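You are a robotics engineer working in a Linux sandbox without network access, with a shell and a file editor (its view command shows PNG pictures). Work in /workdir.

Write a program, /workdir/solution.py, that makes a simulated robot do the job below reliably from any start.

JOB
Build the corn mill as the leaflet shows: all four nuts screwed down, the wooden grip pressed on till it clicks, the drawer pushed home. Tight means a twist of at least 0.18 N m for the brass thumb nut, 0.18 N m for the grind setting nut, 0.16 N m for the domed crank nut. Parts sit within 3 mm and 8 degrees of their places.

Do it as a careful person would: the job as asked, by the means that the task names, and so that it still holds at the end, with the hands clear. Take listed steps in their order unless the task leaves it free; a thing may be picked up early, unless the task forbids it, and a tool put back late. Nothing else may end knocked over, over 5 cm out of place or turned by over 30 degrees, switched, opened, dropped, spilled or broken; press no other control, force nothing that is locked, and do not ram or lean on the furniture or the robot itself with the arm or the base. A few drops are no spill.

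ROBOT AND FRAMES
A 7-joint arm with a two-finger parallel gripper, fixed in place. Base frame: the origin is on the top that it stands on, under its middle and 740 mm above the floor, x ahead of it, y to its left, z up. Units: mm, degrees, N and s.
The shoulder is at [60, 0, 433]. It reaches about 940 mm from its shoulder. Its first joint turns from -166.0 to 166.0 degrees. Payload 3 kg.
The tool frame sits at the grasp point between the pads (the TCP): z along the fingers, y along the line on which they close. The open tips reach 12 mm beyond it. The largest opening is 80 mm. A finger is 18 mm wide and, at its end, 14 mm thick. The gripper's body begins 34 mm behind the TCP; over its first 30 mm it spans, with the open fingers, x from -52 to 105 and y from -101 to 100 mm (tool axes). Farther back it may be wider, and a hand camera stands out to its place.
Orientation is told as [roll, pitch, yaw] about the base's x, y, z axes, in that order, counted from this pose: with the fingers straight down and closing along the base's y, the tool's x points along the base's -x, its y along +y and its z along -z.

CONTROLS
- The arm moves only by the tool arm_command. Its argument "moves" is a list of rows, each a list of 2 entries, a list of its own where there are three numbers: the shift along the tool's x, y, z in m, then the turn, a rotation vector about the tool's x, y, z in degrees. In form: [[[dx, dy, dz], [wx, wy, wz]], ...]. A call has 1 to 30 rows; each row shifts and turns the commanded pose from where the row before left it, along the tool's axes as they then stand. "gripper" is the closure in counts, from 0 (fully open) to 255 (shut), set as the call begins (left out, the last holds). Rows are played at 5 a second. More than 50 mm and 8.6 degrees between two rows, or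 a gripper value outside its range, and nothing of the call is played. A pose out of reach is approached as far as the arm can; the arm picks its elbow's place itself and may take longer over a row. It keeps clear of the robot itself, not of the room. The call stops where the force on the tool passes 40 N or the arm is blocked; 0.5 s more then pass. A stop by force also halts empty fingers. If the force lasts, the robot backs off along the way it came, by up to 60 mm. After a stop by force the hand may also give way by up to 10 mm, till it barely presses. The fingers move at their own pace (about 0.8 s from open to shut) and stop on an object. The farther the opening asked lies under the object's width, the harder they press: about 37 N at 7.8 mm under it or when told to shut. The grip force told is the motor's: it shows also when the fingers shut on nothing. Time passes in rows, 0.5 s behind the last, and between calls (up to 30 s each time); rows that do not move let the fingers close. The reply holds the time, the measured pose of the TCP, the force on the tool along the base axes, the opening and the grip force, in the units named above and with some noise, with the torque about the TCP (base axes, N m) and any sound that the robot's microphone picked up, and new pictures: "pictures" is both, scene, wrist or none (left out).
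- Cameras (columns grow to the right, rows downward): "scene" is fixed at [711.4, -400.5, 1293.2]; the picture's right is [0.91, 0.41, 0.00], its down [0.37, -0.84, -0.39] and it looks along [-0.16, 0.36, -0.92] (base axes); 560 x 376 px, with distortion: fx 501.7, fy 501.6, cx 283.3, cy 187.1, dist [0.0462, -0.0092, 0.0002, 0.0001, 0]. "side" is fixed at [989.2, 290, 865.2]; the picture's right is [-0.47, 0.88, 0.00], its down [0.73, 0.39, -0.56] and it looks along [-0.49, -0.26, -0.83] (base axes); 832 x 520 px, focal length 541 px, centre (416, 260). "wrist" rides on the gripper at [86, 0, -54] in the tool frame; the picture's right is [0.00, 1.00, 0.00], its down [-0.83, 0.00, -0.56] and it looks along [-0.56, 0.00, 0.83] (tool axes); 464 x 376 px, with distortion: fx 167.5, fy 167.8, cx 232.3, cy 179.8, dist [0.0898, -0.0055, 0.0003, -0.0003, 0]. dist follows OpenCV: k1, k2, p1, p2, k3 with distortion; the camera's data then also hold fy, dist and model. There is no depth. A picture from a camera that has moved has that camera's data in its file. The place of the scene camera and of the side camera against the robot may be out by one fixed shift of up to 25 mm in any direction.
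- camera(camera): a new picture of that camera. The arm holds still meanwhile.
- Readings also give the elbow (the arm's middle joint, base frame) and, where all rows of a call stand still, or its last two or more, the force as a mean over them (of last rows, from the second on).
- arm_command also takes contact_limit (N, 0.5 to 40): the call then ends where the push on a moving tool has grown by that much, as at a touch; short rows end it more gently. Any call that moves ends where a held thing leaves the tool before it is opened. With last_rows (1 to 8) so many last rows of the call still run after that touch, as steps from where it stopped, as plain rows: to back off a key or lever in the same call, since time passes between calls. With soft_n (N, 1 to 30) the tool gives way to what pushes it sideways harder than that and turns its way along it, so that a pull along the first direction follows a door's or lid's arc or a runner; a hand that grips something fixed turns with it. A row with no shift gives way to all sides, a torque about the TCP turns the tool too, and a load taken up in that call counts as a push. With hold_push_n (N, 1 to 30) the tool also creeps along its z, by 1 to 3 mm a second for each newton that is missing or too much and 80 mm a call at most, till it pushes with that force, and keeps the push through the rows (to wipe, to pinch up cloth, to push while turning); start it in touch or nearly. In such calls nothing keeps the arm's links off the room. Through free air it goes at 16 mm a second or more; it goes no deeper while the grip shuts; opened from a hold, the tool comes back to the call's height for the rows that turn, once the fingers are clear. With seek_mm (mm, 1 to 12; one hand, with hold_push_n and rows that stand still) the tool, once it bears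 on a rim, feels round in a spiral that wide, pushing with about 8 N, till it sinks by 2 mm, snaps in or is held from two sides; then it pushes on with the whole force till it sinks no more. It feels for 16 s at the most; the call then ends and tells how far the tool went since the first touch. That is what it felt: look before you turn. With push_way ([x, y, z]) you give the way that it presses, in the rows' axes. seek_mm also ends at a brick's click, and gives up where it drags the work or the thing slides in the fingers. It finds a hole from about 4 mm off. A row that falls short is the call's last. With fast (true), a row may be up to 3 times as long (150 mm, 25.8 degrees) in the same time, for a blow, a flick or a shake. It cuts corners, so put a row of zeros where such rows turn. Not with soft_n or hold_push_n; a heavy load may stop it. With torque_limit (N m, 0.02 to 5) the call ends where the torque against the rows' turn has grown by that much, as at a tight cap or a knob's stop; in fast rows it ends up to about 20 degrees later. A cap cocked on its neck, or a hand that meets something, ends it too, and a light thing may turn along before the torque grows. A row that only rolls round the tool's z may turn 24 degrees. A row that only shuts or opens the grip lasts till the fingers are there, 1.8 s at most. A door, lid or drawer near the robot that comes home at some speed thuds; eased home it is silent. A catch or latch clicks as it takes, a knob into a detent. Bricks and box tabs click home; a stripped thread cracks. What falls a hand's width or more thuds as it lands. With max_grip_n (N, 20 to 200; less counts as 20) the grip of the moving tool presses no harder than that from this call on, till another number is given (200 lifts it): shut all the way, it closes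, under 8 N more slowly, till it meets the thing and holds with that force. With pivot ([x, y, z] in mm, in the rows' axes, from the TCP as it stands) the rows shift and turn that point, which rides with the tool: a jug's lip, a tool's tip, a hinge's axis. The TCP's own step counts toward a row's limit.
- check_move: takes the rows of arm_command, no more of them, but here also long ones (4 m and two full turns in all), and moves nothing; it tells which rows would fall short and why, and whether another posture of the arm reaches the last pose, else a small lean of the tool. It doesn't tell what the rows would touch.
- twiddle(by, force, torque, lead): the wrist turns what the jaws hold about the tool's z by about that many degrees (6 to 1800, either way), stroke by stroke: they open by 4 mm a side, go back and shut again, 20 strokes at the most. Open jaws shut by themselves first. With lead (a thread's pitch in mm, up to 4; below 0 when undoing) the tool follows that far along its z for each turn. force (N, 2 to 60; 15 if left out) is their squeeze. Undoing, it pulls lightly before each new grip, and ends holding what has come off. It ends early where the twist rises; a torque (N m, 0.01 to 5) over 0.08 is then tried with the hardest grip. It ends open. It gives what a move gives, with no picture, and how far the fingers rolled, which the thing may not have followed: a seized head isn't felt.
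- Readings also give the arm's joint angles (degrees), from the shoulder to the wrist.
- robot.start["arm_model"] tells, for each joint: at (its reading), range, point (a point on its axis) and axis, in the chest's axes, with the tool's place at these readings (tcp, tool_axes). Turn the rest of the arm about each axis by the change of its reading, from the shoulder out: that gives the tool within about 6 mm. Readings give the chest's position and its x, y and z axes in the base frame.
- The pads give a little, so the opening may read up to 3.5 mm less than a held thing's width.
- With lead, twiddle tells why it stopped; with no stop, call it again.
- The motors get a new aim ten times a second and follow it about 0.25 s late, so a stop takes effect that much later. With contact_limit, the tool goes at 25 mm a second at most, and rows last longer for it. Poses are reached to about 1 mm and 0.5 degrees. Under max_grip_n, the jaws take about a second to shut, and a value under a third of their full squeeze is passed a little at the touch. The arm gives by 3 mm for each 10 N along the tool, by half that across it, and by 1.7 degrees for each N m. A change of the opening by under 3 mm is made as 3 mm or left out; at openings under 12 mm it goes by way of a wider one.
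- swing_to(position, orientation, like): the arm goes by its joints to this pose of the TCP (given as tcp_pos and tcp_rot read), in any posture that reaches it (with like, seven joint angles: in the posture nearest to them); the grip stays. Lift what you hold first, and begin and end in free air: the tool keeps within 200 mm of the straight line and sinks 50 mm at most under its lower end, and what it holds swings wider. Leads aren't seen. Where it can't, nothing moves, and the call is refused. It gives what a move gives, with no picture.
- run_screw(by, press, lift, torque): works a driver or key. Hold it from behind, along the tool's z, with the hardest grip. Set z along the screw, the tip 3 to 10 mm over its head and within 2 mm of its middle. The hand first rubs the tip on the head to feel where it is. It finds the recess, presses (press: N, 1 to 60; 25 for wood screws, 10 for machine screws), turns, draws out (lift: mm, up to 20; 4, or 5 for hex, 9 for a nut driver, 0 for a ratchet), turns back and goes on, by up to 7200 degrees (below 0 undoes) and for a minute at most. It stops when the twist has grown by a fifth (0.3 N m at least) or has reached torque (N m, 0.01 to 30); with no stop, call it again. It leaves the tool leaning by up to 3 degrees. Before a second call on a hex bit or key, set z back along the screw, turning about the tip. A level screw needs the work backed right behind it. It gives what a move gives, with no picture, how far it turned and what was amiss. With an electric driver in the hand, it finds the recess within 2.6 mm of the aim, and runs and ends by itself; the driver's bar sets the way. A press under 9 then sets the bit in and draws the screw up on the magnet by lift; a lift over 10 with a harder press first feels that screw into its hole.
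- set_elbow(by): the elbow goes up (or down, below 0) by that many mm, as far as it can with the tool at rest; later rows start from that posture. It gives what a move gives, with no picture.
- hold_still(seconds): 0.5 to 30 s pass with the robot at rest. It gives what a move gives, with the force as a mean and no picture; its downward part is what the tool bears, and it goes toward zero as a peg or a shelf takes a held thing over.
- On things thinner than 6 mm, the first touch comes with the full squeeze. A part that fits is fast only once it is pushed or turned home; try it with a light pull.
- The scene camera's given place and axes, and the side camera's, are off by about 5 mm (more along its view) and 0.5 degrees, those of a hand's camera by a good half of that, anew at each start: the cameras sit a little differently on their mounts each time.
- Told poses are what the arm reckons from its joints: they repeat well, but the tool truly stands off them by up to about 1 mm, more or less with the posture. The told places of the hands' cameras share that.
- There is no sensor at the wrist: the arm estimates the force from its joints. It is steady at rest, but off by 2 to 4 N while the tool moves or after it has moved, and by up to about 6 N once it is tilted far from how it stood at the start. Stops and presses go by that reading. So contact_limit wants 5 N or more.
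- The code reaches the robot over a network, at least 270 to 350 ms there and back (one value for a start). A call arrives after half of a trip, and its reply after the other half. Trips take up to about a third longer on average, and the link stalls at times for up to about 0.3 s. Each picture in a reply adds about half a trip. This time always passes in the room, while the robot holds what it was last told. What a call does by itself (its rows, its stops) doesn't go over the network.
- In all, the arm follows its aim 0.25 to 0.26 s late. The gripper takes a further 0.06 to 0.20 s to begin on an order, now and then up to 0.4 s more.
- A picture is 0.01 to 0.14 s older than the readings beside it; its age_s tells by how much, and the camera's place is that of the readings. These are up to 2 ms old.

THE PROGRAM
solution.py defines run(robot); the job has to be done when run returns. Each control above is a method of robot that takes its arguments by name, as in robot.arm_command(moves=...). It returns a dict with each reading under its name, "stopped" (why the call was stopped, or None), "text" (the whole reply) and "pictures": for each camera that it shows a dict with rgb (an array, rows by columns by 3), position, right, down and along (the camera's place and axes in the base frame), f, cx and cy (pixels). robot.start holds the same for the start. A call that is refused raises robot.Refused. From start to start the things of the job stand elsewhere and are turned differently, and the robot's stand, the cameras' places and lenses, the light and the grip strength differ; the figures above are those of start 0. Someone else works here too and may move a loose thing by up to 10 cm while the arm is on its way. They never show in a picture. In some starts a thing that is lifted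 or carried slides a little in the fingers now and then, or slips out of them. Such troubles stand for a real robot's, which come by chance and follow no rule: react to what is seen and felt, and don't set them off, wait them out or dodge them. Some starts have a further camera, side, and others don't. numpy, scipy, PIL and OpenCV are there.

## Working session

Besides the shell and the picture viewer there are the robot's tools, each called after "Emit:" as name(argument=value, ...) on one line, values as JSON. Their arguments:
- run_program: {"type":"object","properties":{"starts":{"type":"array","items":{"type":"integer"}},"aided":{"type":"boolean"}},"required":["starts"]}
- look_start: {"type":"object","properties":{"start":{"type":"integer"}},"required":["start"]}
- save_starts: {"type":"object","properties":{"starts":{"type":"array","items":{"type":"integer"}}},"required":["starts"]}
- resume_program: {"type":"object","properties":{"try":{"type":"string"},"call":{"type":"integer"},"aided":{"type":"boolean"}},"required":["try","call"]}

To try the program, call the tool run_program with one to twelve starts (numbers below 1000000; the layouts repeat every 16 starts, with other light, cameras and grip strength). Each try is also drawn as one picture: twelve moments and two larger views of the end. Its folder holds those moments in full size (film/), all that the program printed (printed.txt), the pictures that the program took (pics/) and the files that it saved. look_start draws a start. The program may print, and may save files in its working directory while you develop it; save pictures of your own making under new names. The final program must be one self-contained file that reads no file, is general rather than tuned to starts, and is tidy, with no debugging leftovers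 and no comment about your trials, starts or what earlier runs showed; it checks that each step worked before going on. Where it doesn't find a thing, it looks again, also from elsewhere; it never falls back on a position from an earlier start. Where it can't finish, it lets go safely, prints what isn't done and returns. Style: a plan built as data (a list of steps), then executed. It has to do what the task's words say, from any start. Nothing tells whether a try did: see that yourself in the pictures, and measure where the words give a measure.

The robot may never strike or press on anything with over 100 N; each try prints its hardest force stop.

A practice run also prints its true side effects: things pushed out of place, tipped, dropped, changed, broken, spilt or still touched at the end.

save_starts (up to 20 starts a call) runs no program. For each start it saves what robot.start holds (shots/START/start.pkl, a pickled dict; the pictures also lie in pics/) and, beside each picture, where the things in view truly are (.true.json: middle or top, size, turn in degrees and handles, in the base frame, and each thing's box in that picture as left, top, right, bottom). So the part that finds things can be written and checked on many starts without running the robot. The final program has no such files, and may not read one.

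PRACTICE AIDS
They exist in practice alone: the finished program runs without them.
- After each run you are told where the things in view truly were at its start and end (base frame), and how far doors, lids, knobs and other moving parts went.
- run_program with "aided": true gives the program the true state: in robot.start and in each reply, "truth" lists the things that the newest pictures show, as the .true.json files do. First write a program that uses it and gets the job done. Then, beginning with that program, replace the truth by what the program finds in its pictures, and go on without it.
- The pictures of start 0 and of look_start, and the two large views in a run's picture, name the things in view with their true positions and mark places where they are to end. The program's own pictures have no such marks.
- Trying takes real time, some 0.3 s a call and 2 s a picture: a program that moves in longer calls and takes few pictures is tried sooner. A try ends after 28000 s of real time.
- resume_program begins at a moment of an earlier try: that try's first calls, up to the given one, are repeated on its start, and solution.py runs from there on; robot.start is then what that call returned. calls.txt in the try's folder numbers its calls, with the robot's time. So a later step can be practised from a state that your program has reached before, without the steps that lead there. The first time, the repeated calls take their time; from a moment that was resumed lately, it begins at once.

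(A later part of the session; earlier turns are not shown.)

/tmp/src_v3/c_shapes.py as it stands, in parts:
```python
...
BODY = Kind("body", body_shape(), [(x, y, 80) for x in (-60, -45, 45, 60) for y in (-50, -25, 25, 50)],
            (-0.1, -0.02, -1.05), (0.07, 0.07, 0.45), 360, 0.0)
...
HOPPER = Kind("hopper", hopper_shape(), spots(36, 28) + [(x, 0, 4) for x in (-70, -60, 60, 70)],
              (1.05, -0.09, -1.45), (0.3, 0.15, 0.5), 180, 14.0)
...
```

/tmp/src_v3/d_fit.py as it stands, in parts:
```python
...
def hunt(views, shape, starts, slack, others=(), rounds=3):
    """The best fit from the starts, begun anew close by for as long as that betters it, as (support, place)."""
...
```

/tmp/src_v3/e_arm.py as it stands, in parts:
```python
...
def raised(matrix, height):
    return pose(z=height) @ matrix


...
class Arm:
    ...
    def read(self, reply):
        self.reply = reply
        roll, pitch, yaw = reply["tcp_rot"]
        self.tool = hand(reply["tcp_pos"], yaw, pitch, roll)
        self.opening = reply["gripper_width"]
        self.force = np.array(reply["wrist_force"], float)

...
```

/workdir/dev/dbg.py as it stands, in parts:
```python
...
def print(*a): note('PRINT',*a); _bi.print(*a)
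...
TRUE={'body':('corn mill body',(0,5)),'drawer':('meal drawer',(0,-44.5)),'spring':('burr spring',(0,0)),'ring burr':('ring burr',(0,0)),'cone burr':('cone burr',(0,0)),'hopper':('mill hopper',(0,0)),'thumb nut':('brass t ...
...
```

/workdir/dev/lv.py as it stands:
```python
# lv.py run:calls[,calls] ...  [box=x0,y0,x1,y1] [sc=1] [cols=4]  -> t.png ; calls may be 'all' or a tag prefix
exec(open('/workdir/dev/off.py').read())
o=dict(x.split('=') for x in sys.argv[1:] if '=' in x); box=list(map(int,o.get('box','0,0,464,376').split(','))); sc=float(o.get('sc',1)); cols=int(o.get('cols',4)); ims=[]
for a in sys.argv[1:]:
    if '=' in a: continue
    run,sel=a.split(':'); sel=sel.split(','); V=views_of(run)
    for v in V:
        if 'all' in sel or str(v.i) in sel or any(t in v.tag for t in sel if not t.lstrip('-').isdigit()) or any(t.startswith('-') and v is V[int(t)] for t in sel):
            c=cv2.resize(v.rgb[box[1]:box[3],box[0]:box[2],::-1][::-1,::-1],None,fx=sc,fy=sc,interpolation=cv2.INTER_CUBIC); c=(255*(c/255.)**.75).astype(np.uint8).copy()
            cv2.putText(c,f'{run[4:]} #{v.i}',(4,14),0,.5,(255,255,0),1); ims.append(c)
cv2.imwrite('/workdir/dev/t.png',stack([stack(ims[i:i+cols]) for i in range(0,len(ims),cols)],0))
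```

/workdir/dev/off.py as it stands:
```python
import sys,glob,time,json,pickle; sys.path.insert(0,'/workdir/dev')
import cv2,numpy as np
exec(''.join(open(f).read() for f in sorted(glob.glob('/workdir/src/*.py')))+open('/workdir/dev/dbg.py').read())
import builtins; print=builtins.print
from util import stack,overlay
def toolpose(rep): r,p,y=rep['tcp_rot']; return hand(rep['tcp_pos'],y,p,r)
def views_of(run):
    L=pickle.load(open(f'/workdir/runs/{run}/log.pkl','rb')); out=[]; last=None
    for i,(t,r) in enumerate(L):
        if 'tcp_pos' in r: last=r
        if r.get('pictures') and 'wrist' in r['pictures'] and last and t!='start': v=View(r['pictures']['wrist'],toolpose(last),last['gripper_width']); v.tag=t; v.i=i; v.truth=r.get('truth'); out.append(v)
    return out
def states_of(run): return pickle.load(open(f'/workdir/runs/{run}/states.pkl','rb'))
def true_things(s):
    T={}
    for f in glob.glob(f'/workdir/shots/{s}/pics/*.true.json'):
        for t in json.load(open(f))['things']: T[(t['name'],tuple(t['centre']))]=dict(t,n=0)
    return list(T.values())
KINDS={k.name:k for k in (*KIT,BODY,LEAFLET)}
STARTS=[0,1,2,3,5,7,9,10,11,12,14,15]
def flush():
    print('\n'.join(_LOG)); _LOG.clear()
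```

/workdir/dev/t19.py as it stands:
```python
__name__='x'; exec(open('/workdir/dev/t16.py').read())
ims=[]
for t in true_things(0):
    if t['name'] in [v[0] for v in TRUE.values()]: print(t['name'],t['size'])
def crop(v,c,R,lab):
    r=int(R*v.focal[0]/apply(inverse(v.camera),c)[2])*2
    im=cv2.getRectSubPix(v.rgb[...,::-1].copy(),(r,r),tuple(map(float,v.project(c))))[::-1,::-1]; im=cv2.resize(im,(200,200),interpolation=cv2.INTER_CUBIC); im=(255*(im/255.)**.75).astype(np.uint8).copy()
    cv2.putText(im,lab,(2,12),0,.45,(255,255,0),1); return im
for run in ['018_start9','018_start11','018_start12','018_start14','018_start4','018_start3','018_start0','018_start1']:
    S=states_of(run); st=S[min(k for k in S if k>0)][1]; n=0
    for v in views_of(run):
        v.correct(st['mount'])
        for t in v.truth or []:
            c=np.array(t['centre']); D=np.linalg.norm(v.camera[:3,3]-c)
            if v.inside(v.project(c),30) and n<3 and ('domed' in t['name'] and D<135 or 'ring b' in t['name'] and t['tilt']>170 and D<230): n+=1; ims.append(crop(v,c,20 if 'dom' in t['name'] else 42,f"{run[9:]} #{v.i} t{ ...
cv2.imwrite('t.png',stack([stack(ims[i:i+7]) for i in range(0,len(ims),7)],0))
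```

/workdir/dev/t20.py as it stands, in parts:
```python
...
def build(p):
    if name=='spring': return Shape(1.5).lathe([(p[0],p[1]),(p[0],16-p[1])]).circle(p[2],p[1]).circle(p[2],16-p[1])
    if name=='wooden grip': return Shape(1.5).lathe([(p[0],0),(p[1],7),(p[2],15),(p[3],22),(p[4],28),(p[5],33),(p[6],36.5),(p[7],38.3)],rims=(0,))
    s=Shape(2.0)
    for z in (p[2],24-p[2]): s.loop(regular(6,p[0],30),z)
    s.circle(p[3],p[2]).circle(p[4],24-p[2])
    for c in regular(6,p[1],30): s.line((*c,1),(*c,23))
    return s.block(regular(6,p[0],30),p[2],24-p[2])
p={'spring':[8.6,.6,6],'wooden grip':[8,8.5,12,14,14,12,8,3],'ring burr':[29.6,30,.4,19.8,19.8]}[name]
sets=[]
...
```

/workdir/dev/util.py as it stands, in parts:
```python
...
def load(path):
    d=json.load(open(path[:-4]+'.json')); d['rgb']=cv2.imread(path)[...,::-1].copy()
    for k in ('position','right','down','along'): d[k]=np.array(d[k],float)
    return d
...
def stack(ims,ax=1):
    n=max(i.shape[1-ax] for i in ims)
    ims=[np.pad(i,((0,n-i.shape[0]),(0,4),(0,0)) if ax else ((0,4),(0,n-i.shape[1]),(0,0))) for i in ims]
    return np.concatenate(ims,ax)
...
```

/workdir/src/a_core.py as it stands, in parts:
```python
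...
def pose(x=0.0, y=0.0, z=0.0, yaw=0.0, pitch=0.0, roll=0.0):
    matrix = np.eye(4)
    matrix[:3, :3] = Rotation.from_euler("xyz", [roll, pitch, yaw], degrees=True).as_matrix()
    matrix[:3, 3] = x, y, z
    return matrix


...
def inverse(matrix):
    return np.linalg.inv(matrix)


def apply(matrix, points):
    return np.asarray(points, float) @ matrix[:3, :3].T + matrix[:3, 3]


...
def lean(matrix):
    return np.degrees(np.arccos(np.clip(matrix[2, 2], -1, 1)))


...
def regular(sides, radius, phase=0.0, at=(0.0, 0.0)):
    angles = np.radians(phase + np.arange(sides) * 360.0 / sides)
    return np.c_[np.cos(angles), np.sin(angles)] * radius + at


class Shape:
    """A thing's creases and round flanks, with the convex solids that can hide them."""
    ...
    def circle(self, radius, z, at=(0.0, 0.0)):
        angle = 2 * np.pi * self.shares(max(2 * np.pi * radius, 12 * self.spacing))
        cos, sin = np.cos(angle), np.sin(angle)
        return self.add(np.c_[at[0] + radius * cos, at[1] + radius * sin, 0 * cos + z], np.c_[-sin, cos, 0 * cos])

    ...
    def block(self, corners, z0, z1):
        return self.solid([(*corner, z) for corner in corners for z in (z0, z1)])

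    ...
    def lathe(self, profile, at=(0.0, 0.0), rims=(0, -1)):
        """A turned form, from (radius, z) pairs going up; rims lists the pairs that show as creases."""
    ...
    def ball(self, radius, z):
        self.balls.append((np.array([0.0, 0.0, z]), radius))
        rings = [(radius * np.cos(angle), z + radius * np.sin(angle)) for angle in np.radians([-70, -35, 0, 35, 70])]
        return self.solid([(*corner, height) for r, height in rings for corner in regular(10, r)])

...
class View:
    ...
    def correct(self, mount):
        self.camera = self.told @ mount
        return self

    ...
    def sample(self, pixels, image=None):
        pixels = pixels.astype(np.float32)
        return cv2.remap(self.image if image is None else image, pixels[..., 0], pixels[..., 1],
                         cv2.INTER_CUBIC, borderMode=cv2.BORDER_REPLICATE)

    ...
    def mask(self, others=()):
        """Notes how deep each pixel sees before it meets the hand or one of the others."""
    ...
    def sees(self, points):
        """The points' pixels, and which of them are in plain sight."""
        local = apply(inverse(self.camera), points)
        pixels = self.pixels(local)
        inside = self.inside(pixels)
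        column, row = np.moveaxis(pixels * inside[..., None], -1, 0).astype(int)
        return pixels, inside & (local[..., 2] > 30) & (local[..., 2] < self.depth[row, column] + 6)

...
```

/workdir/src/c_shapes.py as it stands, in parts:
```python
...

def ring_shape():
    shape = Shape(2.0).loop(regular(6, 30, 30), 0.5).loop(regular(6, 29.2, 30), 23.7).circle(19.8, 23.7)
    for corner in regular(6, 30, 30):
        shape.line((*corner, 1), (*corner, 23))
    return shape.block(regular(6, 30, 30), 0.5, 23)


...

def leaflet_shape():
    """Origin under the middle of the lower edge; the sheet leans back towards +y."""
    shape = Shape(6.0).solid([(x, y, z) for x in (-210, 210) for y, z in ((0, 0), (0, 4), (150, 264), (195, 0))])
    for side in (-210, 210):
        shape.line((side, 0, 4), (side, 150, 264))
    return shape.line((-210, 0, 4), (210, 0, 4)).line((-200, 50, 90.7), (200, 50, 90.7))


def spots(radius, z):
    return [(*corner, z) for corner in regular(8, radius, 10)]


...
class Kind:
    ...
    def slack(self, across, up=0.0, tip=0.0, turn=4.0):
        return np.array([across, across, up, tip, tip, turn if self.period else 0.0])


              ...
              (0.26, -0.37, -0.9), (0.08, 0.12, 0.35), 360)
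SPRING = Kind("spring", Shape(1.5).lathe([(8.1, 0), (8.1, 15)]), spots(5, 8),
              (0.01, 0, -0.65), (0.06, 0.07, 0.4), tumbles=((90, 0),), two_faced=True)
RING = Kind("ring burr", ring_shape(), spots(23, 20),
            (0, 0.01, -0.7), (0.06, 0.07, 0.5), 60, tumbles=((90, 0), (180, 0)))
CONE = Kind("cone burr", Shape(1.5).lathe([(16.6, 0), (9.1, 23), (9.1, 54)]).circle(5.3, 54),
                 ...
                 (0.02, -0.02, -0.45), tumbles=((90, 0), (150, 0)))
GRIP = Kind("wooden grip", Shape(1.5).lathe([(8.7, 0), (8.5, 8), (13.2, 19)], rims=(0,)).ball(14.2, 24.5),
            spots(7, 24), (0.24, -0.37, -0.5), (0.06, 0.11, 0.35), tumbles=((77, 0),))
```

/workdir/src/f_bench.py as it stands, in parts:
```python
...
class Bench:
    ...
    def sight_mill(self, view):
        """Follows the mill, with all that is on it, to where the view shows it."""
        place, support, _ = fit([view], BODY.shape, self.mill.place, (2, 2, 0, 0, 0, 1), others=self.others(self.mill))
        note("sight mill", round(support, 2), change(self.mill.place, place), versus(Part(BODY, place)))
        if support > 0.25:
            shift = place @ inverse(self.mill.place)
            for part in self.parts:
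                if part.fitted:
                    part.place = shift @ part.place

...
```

View /workdir/dev/t.png

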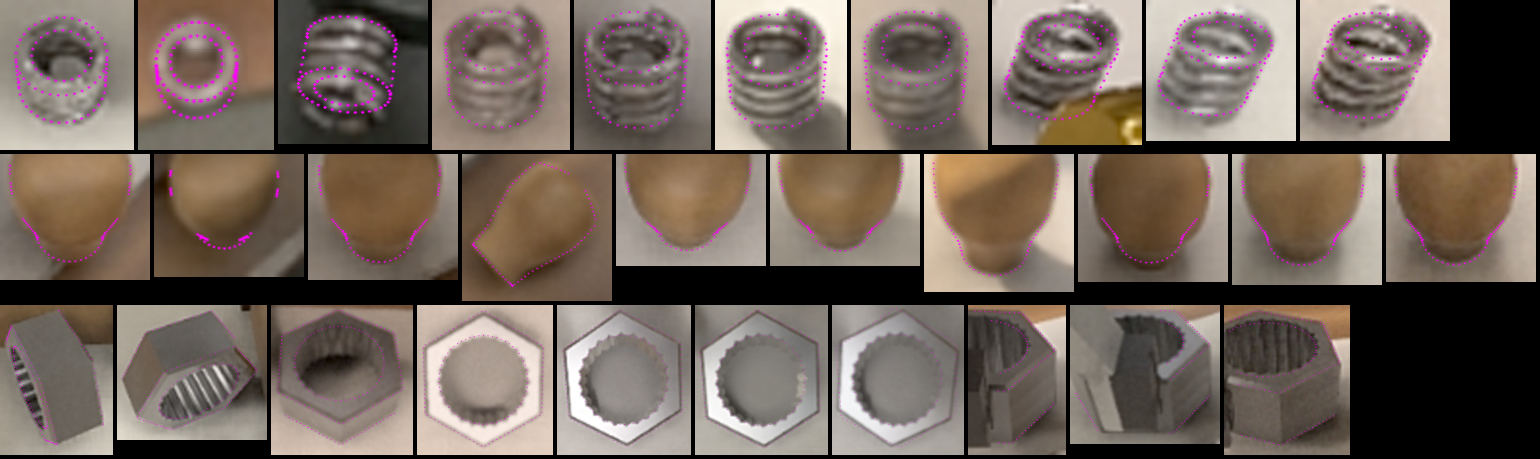

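```bash
cd /workdir/dev && python3 - <<'E'
s=open('t20.py').read()
s=s.replace("lathe([(p[0],0),(p[1],7),(p[2],15),(p[3],22),(p[4],28),(p[5],33),(p[6],36.5),(p[7],38.3)],rims=(0,))","lathe([(p[0],0),(p[1],p[2]),(p[3],p[4])],rims=(0,)).ball(p[5],p[6])").replace("[8,8.5,12,14,14,12,8,3]","[8.2,8.8,7,13.5,20,14.4,25.5]")
open('t20.py','w').write(s)
s=open('t19.py').read()
s=s.replace("'domed' in t['name'] and D<135 or ","").replace("D<230","D<420").replace("n<3","n<6").replace("print(t['name'],t['size'])","pass").replace("'018_start9','018_start11','018_start12','018_start14','018_start4',","'018_start2','018_start15',").replace("'t.png'","'/tmp/r.png'")
open('/tmp/t19b.py','w').write(s)
E
(python3 t20.py "wooden grip" & python3 /tmp/t19b.py; wait); python3 -c "
import cv2,sys; sys.path.insert(0,'.'); from util import stack
cv2.imwrite('t.png',stack([cv2.imread(f'/tmp/{n}.png') for n in ('woo','r')],0))"
```

```text
old [0.4  0.49 0.45 0.35 0.49 0.42 0.49 0.56 0.59 0.61 0.35 0.35 0.42]
wooden grip 0.716 [ 9.4 10.   6.2 15.1 21.6 14.8 25.9]
[0.69 0.64 0.7  0.74 0.83 0.87 0.52 0.82 0.88 0.8  0.52 0.66 0.83]Traceback (most recent call last):
  File "/tmp/t19b.py", line 16, in <module>
    cv2.imwrite('/tmp/r.png',stack([stack(ims[i:i+7]) for i in range(0,len(ims),7)],0))
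                             ~~~~~^^^^^^^^^^^^^^^^^^^^^^^^^^^^^^^^^^^^^^^^^^^^^^^^^^^^
  File "/workdir/dev/util.py", line 28, in stack
    n=max(i.shape[1-ax] for i in ims)
ValueError: max() iterable argument is empty
[ WARN:0@0.221] global loadsave.cpp:275 findDecoder imread_('/tmp/r.png'): can't open/read file: check file path/integrity
Traceback (most recent call last):
  File "<string>", line 3, in <module>
    cv2.imwrite('t.png',stack([cv2.imread(f'/tmp/{n}.png') for n in ('woo','r')],0))
                        ~~~~~^^^^^^^^^^^^^^^^^^^^^^^^^^^^^^^^^^^^^^^^^^^^^^^^^^^^^^
  File "/workdir/dev/util.py", line 28, in stack
    n=max(i.shape[1-ax] for i in ims)
  File "/workdir/dev/util.py", line 28, in <genexpr>
    n=max(i.shape[1-ax] for i in ims)
          ^^^^^^^
AttributeError: 'NoneType' object has no attribute 'shape'
```

View /workdir/dev/t.png

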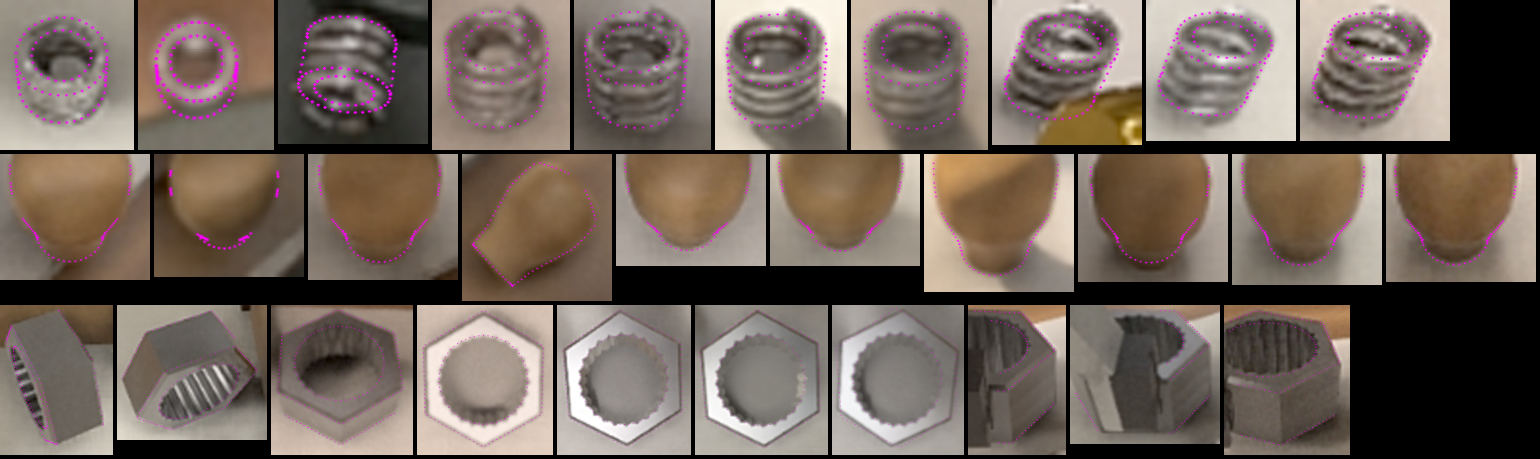

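```bash
cd /workdir && python3 - <<'E'
p='src/c_shapes.py'; s=open(p).read()
s=s.replace('''Shape(1.5).lathe([(8.1, 0), (8.1, 15)]), spots(5, 8),''','''spring_shape(), spots(5, 8),''')
s=s.replace('''def ring_shape():''','''def spring_shape():
    return Shape(1.5).lathe([(8.6, 1.2), (8.6, 14.8)]).circle(5.6, 1.2).circle(5.6, 14.8)


def ring_shape():''')
s=s.replace('''def leaflet_shape():''','''def grip_shape():
    return Shape(1.5).lathe([(9.2, 0), (9.8, 6.2), (14.9, 21.6)], rims=(0,)).ball(14.5, 25.7)


def leaflet_shape():''')
s=s.replace('''Shape(1.5).lathe([(8.7, 0), (8.5, 8), (13.2, 19)], rims=(0,)).ball(14.2, 24.5),
            spots(7, 24), (0.24''','''grip_shape(), spots(7, 24),
            (0.24''')
s=s.replace("60, tumbles=((90, 0), (180, 0)))","60, tumbles=((90, 0),), two_faced=True)")
s=s.replace("    return shape.block(regular(6, 30, 30), 0.5, 23)","    return shape.circle(19.8, 0.5).block(regular(6, 30, 30), 0.5, 23)")
open(p,'w').write(s)
import re,glob,collections,numpy as np
M=collections.defaultdict(list); S=collections.defaultdict(list)
for f in glob.glob('runs/01[67]_*/log.txt'):
    st=''
    for l in open(f):
        if l.startswith('== '): st=int(l.split()[1])
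        if l.startswith('sight mill'): M[st].append(float(l.split()[2]))
print({k:(min(v),round(np.median(v),2)) for k,v in sorted(M.items())})
E
cd dev && cat > t21.py <<'E'
# in-hand fits against truth
exec(open('/workdir/dev/off.py').read())
import re,collections
out=[]
for run in sys.argv[2:]:
    L=open(f'/workdir/runs/{run}/log.txt').read().split('\n'); V={v.i:v for v in views_of(run)}; S=states_of(run); m=S[sorted(S)[1]][1]['mount']
    for l in L:
        if l.startswith('== '): st=_FULL[int(l.split()[1])]
        if re.match(r'#\d+ camera',l): n=int(l[1:].split()[0])
        if l.startswith('in hand'):
            v=V[n].correct(m); k=st.kind; name,off=TRUE[k.name]; T=[t for t in v.truth or [] if t['name']==name]
            if not T: continue
            t=min(T,key=lambda t:np.linalg.norm(v.tool[:3,3]-t['centre'])); P=pose(*t['centre'],t['yaw'])@pose(*off,-t['size'][2]/2)
            d=np.array(eval(re.search(r'TRUE(?:\(old\))?(\[.*?\])',l)[1])); Q=pose(*-d)@pose(*t['centre'][:2],t['foot_top_z'][0],t['yaw'])@pose(*off)
            for slide in (0,7,13):
                Q1=raised(Q,slide)
                big=k.period>=180
                s,R=hunt([v],k.shape,[raised(Q1,-w) for w in (0,4,8,12,16)],k.slack(2,2,3,2) if big else k.slack(.7,2))
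                out.append((run,k.name,slide,s,*(R[:3,3]-P[:3,3]),lean(R),t['tilt'],*(Q[:3,3]-P[:3,3])))
pickle.dump(out,open(sys.argv[1],'wb'))
E
(python3 t21.py /tmp/a.pkl 017_start0 017_start1 017_start10 017_start12 017_start2 016_start7 016_start9 &  python3 t21.py /tmp/b.pkl 017_start21 017_start22 017_start24 017_start27 017_start3 016_start15 016_start4 016_start5; wait); cat > /tmp/s21.py <<'E'
import pickle,numpy as np
D=pickle.load(open('/tmp/a.pkl','rb'))+pickle.load(open('/tmp/b.pkl','rb'))
for k in dict.fromkeys(d[1] for d in D):
    A=np.array([d[2:] for d in D if d[1]==k]); print(k,len(A),'sup',np.percentile(A[:,1],[0,50]).round(2),'xy',np.percentile(np.hypot(A[:,2],A[:,3]),[50,100]).round(1),'prior xy',np.percentile(np.hypot(A[:,7],A[:,8]),[50,100]).round(1),'z',np.percentile(A[:,4],[0,10,50,90,100]).round(1),'lean',np.abs(A[:,5]-A[:,6]).max().round(1))
E
python3 /tmp/s21.py
```

```text
{1: (0.44, np.float64(0.61)), 2: (0.64, np.float64(0.7)), 3: (0.51, np.float64(0.6)), 4: (0.43, np.float64(0.64)), 5: (0.51, np.float64(0.64)), 6: (0.44, np.float64(0.62)), 7: (0.32, np.float64(0.55)), 8: (0.45, np.float64(0.52)), 9: (0.32, np.float64(0.57)), 10: (0.4, np.float64(0.53)), 11: (0.47, np.float64(0.58)), 12: (0.44, np.float64(0.62)), 13: (0.36, np.float64(0.55)), 14: (0.47, np.float64(0.58)), 15: (0.43, np.float64(0.66)), 16: (0.35, np.float64(0.53)), 17: (0.47, np.float64(0.61)), 18: (0.5, np.float64(0.62))}
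drawer 54 sup [0.44 0.64] xy [0.8 2.8] prior xy [0.9 2.1] z [-0.   0.1  1.   2.8  6.5] lean 1.7
spring 33 sup [0.46 0.64] xy [0.8 2.6] prior xy [0.6 2.3] z [-9.8 -5.7 -2.6 -0.2  0.8] lean 1.0
ring burr 39 sup [0.46 0.56] xy [0.6 2. ] prior xy [0.9 2.2] z [-3.8 -3.5 -1.4  7.6 10.3] lean 180.0
cone burr 27 sup [0.66 0.7 ] xy [0.8 1.4] prior xy [0.9 1.4] z [-0.9 -0.7 -0.2  0.1  0.2] lean 0.0
hopper 21 sup [0.7  0.75] xy [1.1 1.5] prior xy [1.5 1.9] z [-0.   0.   0.4  0.6  0.7] lean 0.5
thumb nut 36 sup [0.71 0.81] xy [1.  2.5] prior xy [1.1 2.4] z [-1.  -0.9 -0.1  0.5  0.8] lean 1.0
grind nut 12 sup [0.74 0.81] xy [0.8 0.9] prior xy [1.  1.6] z [-1.3 -1.2 -0.7 -0.5 -0.5] lean 0.0
crank 15 sup [0.23 0.62] xy [0.9 7.3] prior xy [1.1 1.3] z [-26.2  -3.3  -1.2  -0.9   5.1] lean 6.4
domed nut 3 sup [0.65 0.66] xy [3.4 3.8] prior xy [3.4 3.4] z [-3.1 -3.1 -2.9 -2.9 -2.9] lean 0.0
```

```bash
cd /workdir/dev && grep -l "tilt180" ../runs/01[67]*/log.txt; f=$(grep -l "tilt180" ../runs/01[67]*/log.txt | head -1); grep -n -B1 "sight ring" $f | cut -c1-130; r=$(basename $(dirname $f)); ids=$(grep -B3 "sight ring" $f | grep -oP '^#\K\d+(?= camera)' | tr '\n' ',' | sed 's/,$//'); python3 lv.py $r:$ids box=152,100,312,280 sc=2.2 cols=4
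```

```text
../runs/017_start10/log.txt
141-#64 camera camera=wrist
142:sight ring burr 0.81 0.5 [0.0,-1.3,0.0,0.0,0.0,0.1] TRUE[-1.5,1.0,0.0] y-0
--
145-#66 camera camera=wrist
146:sight ring burr 0.84 0.55 [0.2,0.5,0.0,0.0,0.0,-0.5] TRUE[-1.6,0.5,0.0] y0
--
180-#84 camera camera=wrist
181:sight ring burr 0.49 0.48 [2.1,1.1,0.0,0.0,0.0,0.1] TRUE[-2.6,0.4,-8.0] y0 tilt180
--
184-#86 camera camera=wrist
185:sight ring burr 0.46 0.59 [-0.4,0.1,0.0,0.0,0.0,0.3] TRUE[-2.2,0.4,-8.0] y-0 tilt180
--
245-#113 camera camera=wrist
246:sight ring burr 0.47 0.52 [-2.1,-1.7,0.0,-0.0,-0.0,0.1] TRUE(old)[1.2,1.7,-8.5] y-0 tilt180
--
249-#115 camera camera=wrist
250:sight ring burr 0.38 0.62 [0.1,2.7,0.0,-0.0,-0.0,-0.4] TRUE(old)[1.7,-1.0,-8.5] y0 tilt180
--
311-#142 camera camera=wrist
312:sight ring burr 0.5 0.49 [3.3,1.1,0.0,-0.0,-0.0,0.3] TRUE[-3.4,-2.3,-12.1] y0 tilt180
--
315-#144 camera camera=wrist
316:sight ring burr 0.38 0.76 [-3.7,1.6,-0.0,0.0,-0.0,0.1] TRUE[0.6,-3.2,-12.1] y0 tilt180
```

View /workdir/dev/t.png

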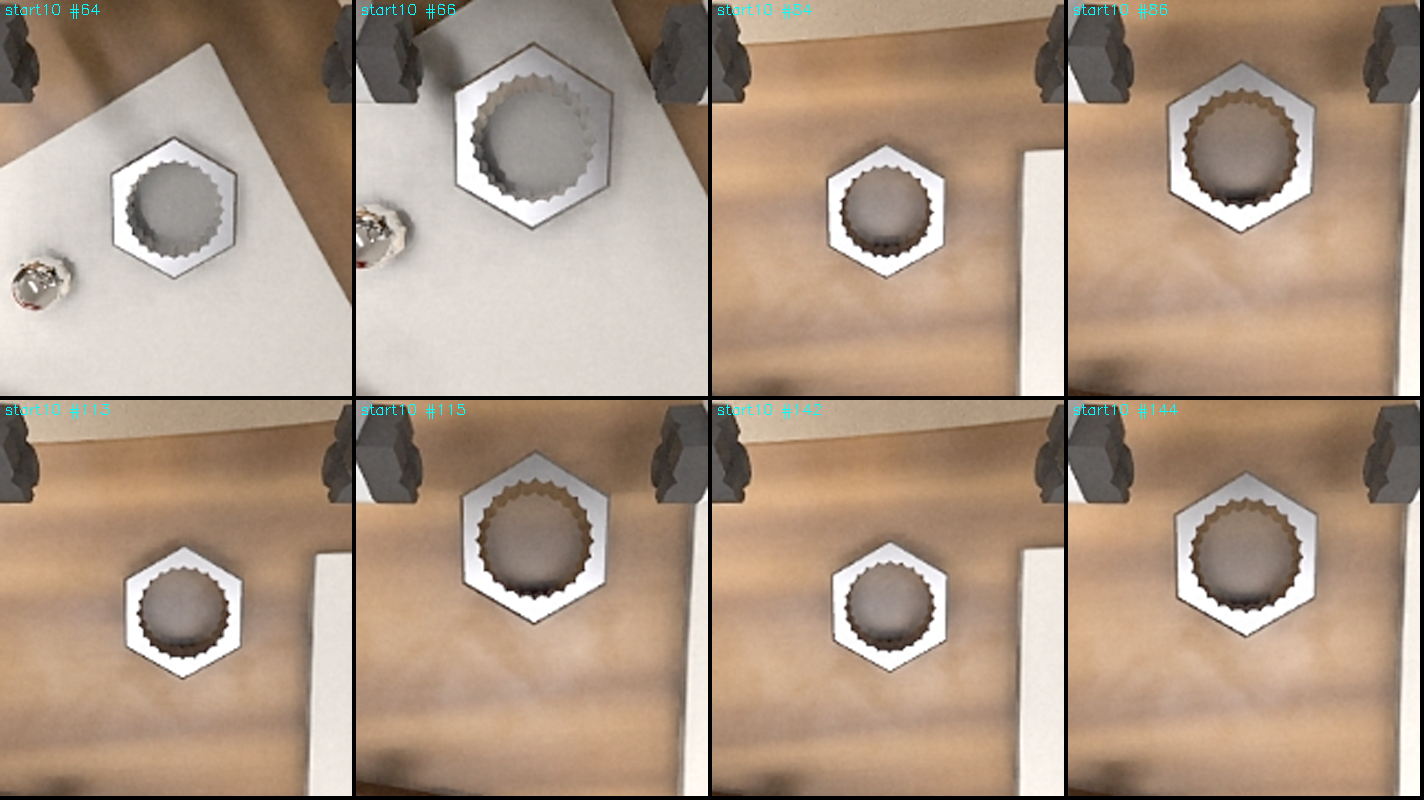

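```bash
cd /workdir/dev && for r in ../runs/017_*; do echo -n "$(basename $r):$(grep '^== ' $r/log.txt | tail -1 | cut -d' ' -f2) "; done; cat > t22.py <<'E'
exec(open('/workdir/dev/off.py').read())
run=sys.argv[1]; S=states_of(run); st=S[1][1]; B=st['parts'][0][1]; V=[v.correct(st['mount']) for v in views_of(run)]
def ortho(V):
    x,y=np.meshgrid(np.arange(-430,430,.62),np.arange(130,-190,-.62)); G=apply(B,np.dstack([x,y,0*x+8])); acc=0; W=1e-12
    for v in V:
        v.mask([(BODY.shape,B),(HOPPER.shape,B@pose(z=104))]); px,seen=v.sees(G); w=seen*(100/np.linalg.norm(G-v.camera[:3,3],axis=2))**14; acc=acc+w[...,None]*v.sample(px); W=W+w
    return (acc/W[...,None]).clip(0,255).astype(np.uint8)[...,::-1]
late=[v for v in V if any(k in v.tag for k in ('domed','grip','straight'))]
im=ortho(late).copy()
for n,p,f in st['parts'][2:]:
    q=(inverse(B)@p)[:2,3]; cv2.putText(im,'+'+n[:6],(int((q[0]+430)/.62)-6,int((130-q[1])/.62)+4),0,.5,(255,0,255),1)
cv2.imwrite('t.png',im)
E
python3 t22.py 017_start12
```

```text
017_start0:6 017_start1:8 017_start10:4 017_start12:9 017_start2:12 017_start21:12 017_start22:10 017_start23:18 017_start24:10 017_start27:4 017_start3:1 017_start4:18 Traceback (most recent call last):
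  File "/workdir/dev/t22.py", line 9, in <module>
    im=ortho(late).copy()
       ~~~~~^^^^^^
  File "/workdir/dev/t22.py", line 7, in ortho
    return (acc/W[...,None]).clip(0,255).astype(np.uint8)[...,::-1]
                ~^^^^^^^^^^
TypeError: 'float' object is not subscriptable
```

View /workdir/dev/t.png

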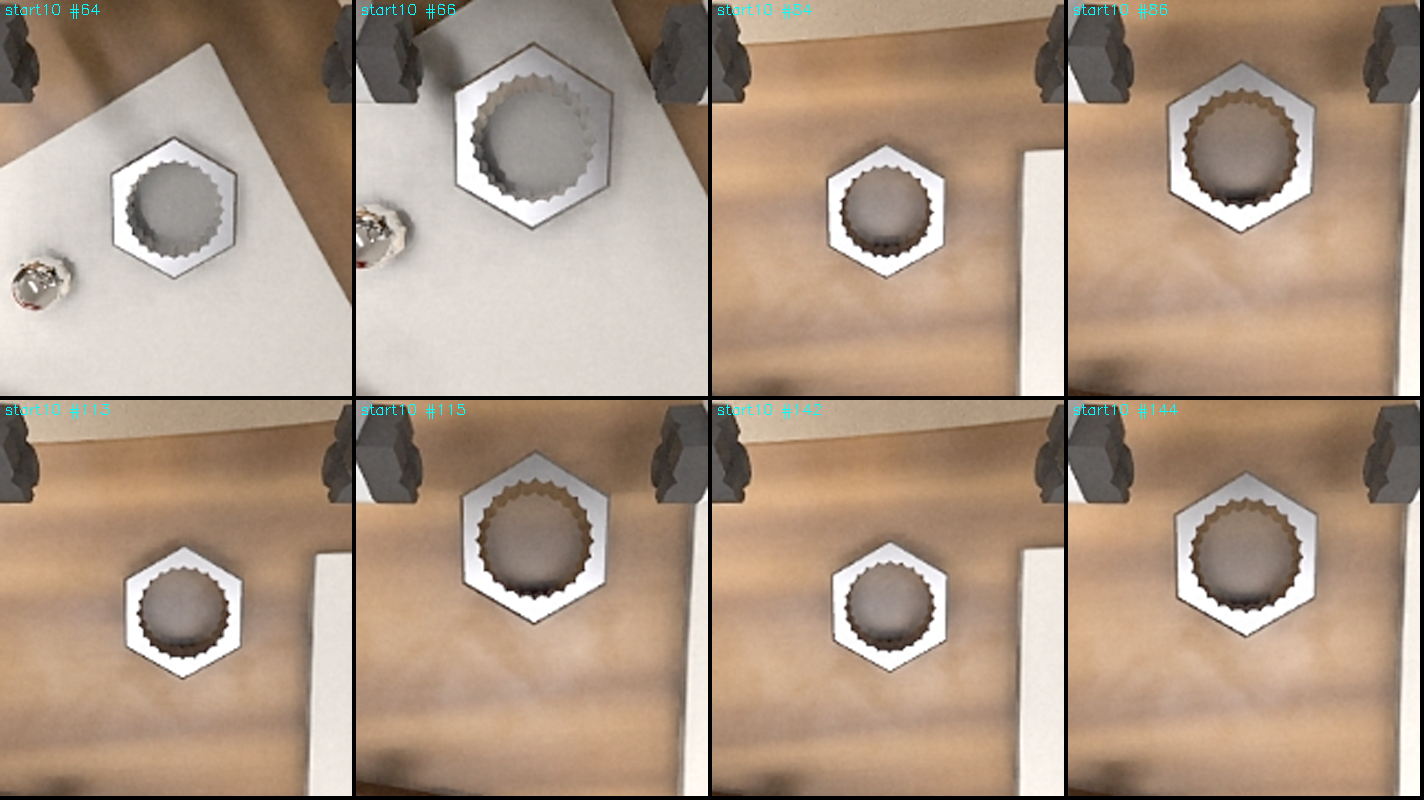

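```bash
cd /workdir/dev && sed -i "s/^late=.*/late=V[-int(sys.argv[2]):]/; s/st=S\[1\]\[1\]/st=S[sorted(S)[1]][1]/; s/'t.png'/sys.argv[3]/; s/,.62)/,.8)/; s/-.62)/-.8)/; s/\/.62/\/.8/g" t22.py && python3 t22.py 018_start11 16 /tmp/o1.png && python3 t22.py 018_start1 5 /tmp/o2.png && python3 -c "
import cv2,numpy as np
cv2.imwrite('t.png',np.vstack([cv2.imread('/tmp/o1.png'),cv2.imread('/tmp/o2.png')]))" && echo ok
```

```text
ok
```

View /workdir/dev/t.png

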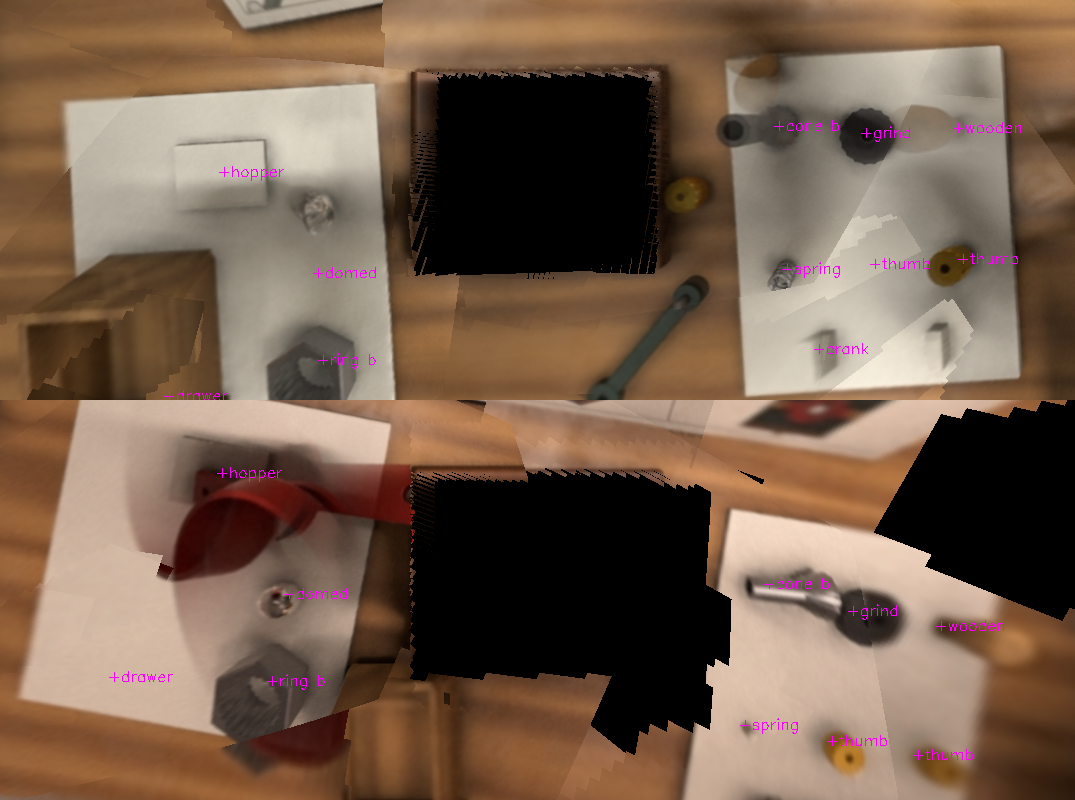

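```bash
cd /workdir && for r in 018_start7 018_start4; do grep -E "^swing" runs/$r/log.txt; grep -B1 -A3 " twi" runs/$r/log.txt | grep -v landed | cut -c1-210; done; grep -h "^swing" runs/01[67]*/log.txt | awk '{print $3}' | sort -n | uniq -c | tr '\n' ';'; grep -h -E "^pushed|^pressed" runs/01[67]*/log.txt | cut -c1-32 | tr '\n' ' '; grep -h -B1 -A1 "heard" runs/016_start4/log.txt | tail -4 | cut -c1-200
```

```text
swing 234 105
swing 234 105
SLIP 3 [(0.2,10),(0.25,'-'),(0.3,42),(0.35,'-'),(0.4,'-'),(0.5,'-'),(0.6,'-')]
#165 twi0 by=40 torque=0.2 force=60 t414 p[505.5,-153.2,124.3] r[0.0,0.1,21.6] F[-0.6,0.3,0.1] M0.02 w39.8 g0.1 j7 -15 ez675 N z109 y159
     > fingers rolled: 11.0
     > strokes: 2
     > stopped: the twist at the wrist rose to the torque asked for
#166 arm4  t416 p[506.0,-153.0,124.0] r[0.0,0.2,36.1] F[0.0,0.7,0.2] M-0.01 w39.8 g0.1 j7 -27 ez673 N z109 y159
#167 twi0 by=40 torque=0.3 force=60 t432 p[505.9,-152.4,124.4] r[0.0,0.0,-15.5] F[-1.5,0.3,0.2] M0.1 w40.2 g0.1 j7 8 ez682 N z109 y158
     > fingers rolled: 40.0
     > strokes: 2
#168 arm9  t434 p[505.5,-154.0,124.8] r[0.0,0.0,36.0] F[-1.5,-1.1,0.2] M0.11 w40.2 g0.1 j7 -34 ez679 N z109 y158
swing 1 270
SLIP 3 [(0.2,'-'),(0.25,14),(0.3,11),(0.35,11),(0.4,'-'),(0.5,'-'),(0.6,'-')]
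#114 twi0 by=40 torque=0.2 force=60 t320 p[576.2,-127.5,193.7] r[0.0,0.1,155.8] F[-0.3,0.1,1.1] M-0.16 w37.1 g0.1 j7 -168 ez700 N z178 y-128
     > fingers rolled: 2.0
     > strokes: 2
     > stopped: the twist at the wrist rose to the torque asked for
#115 arm3  t321 p[575.6,-128.2,193.6] r[0.0,0.1,166.5] F[-0.8,-1.5,0.1] M-0.19 w37.1 g0.1 j7 -178 ez700 N z178 y-128
#116 twi0 by=40 torque=0.3 force=60 t334 p[576.1,-127.4,193.4] r[0.0,0.2,153.5] F[-2.0,-1.0,-0.3] M-0.01 w37.1 g0.1 j7 -166 ez700 N z178 y-129
     > fingers rolled: 11.0
     > strokes: 2
     > stopped: the twist at the wrist rose to the torque asked for
#117 arm3  t336 p[576.0,-127.9,193.4] r[0.0,0.2,166.0] F[-0.3,0.5,-0.8] M-0.11 w37.1 g0.0 j7 -177 ez699 N z178 y-129
#118 arm4 gripper=255 t338 p[576.1,-127.5,193.5] r[0.0,0.2,165.9] F[0.3,2.1,-0.5] M-0.1 w23.5 g30.7 j7 -177 ez699 N z178 y-129
      1 45;      7 55;      4 60;      1 70;      2 100;     10 105;      3 180;     12 270;pressed [0.7,-0.2,4.4,0.3,-0.2,- pressed [-0.6,0.5,-2.0,0.1,0.0,0 pushed [0.1,-84.9,53.9,-122.4,12 pushed [-0.8,-82.7,53.9,-121.9,1 pushed [-0.3,-84.8,54.5,-122.3,1 pushed [-1.0,-83.2,53.3,-122.1,1 pushed [-0.5,-84.5,53.5,-121.9,1 pushed [0.1,-84.1,53.8,-121.7,12 pushed [0.3,-85.4,54.1,-122.1,12 pushed [-0.4,-85.5,53.4,-122.0,1 pressed [-0.0,-0.6,0.5,0.2,-0.1, pushed [-0.7,-82.2,53.7,-122.4,1 pushed [-0.8,-84.2,54.1,-122.2,1 pushed [-0.6,-85.3,54.3,-122.1,1 pressed [0.8,-0.7,0.3,0.1,-0.1,0 
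```

```bash
cd /workdir && grep -h -i "heard" runs/01[3-8]*/log.txt | sed 's/[0-9.]\+//g' | sort | uniq -c | sort -rn | head -12 | cut -c1-160; grep -h -B3 -A2 "snap" runs/017_start4/log.txt | cut -c1-220; grep -h "> stopped" runs/01[6-8]*/log.txt | sed 's/[0-9.]\+//g' | sort | uniq -c | sort -rn | cut -c1-170
```

```text
     18      > heard: thud
      2      > heard: snap
landed [0.1,-0.3,-0.2] [-0.1,-0.0,0.0]
#502 arm30 contact_limit=30 t1108 p[586.1,-229.6,229.2] r[0.0,-0.1,95.7] F[-5.0,2.8,15.0] M-0.19 w0.0 g24.6 j7 -148 ez654 N z179 y-176 C y-84 t0
#503 arm9 contact_limit=30 t1110 p[585.9,-230.0,227.7] r[-0.1,-0.1,95.7] F[-10.4,4.6,35.0] M-0.08 w0.0 g24.0 j7 -149 ez654 N z177 y-176 C y-84 t0
     > heard: snap
pressed [0.8,-0.7,0.3,0.1,-0.1,0.0]
#504 arm3  t1112 p[585.3,-229.3,253.4] r[-0.1,-0.1,95.7] F[-0.9,-0.5,0.8] M-0.15 w0.0 g24.0 j7 -147 ez666 N z178 y-176 C y-84 t0
    100      > stopped in row : the force on the tool changed by as much as was asked; the commanded pose now lies on the row's line,as far along as the tool got
     82      > stopped in row : the torque grew by the amount asked; the commanded pose is now the measured one
     61      > stopped in row : it sank and bears again,or is held from two sides; the commanded pose is now the measured one
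     11      > stopped: the twist at the wrist rose to the torque asked for
      9      > stopped in row : the held thing left the tool; the commanded pose is now the measured one
```

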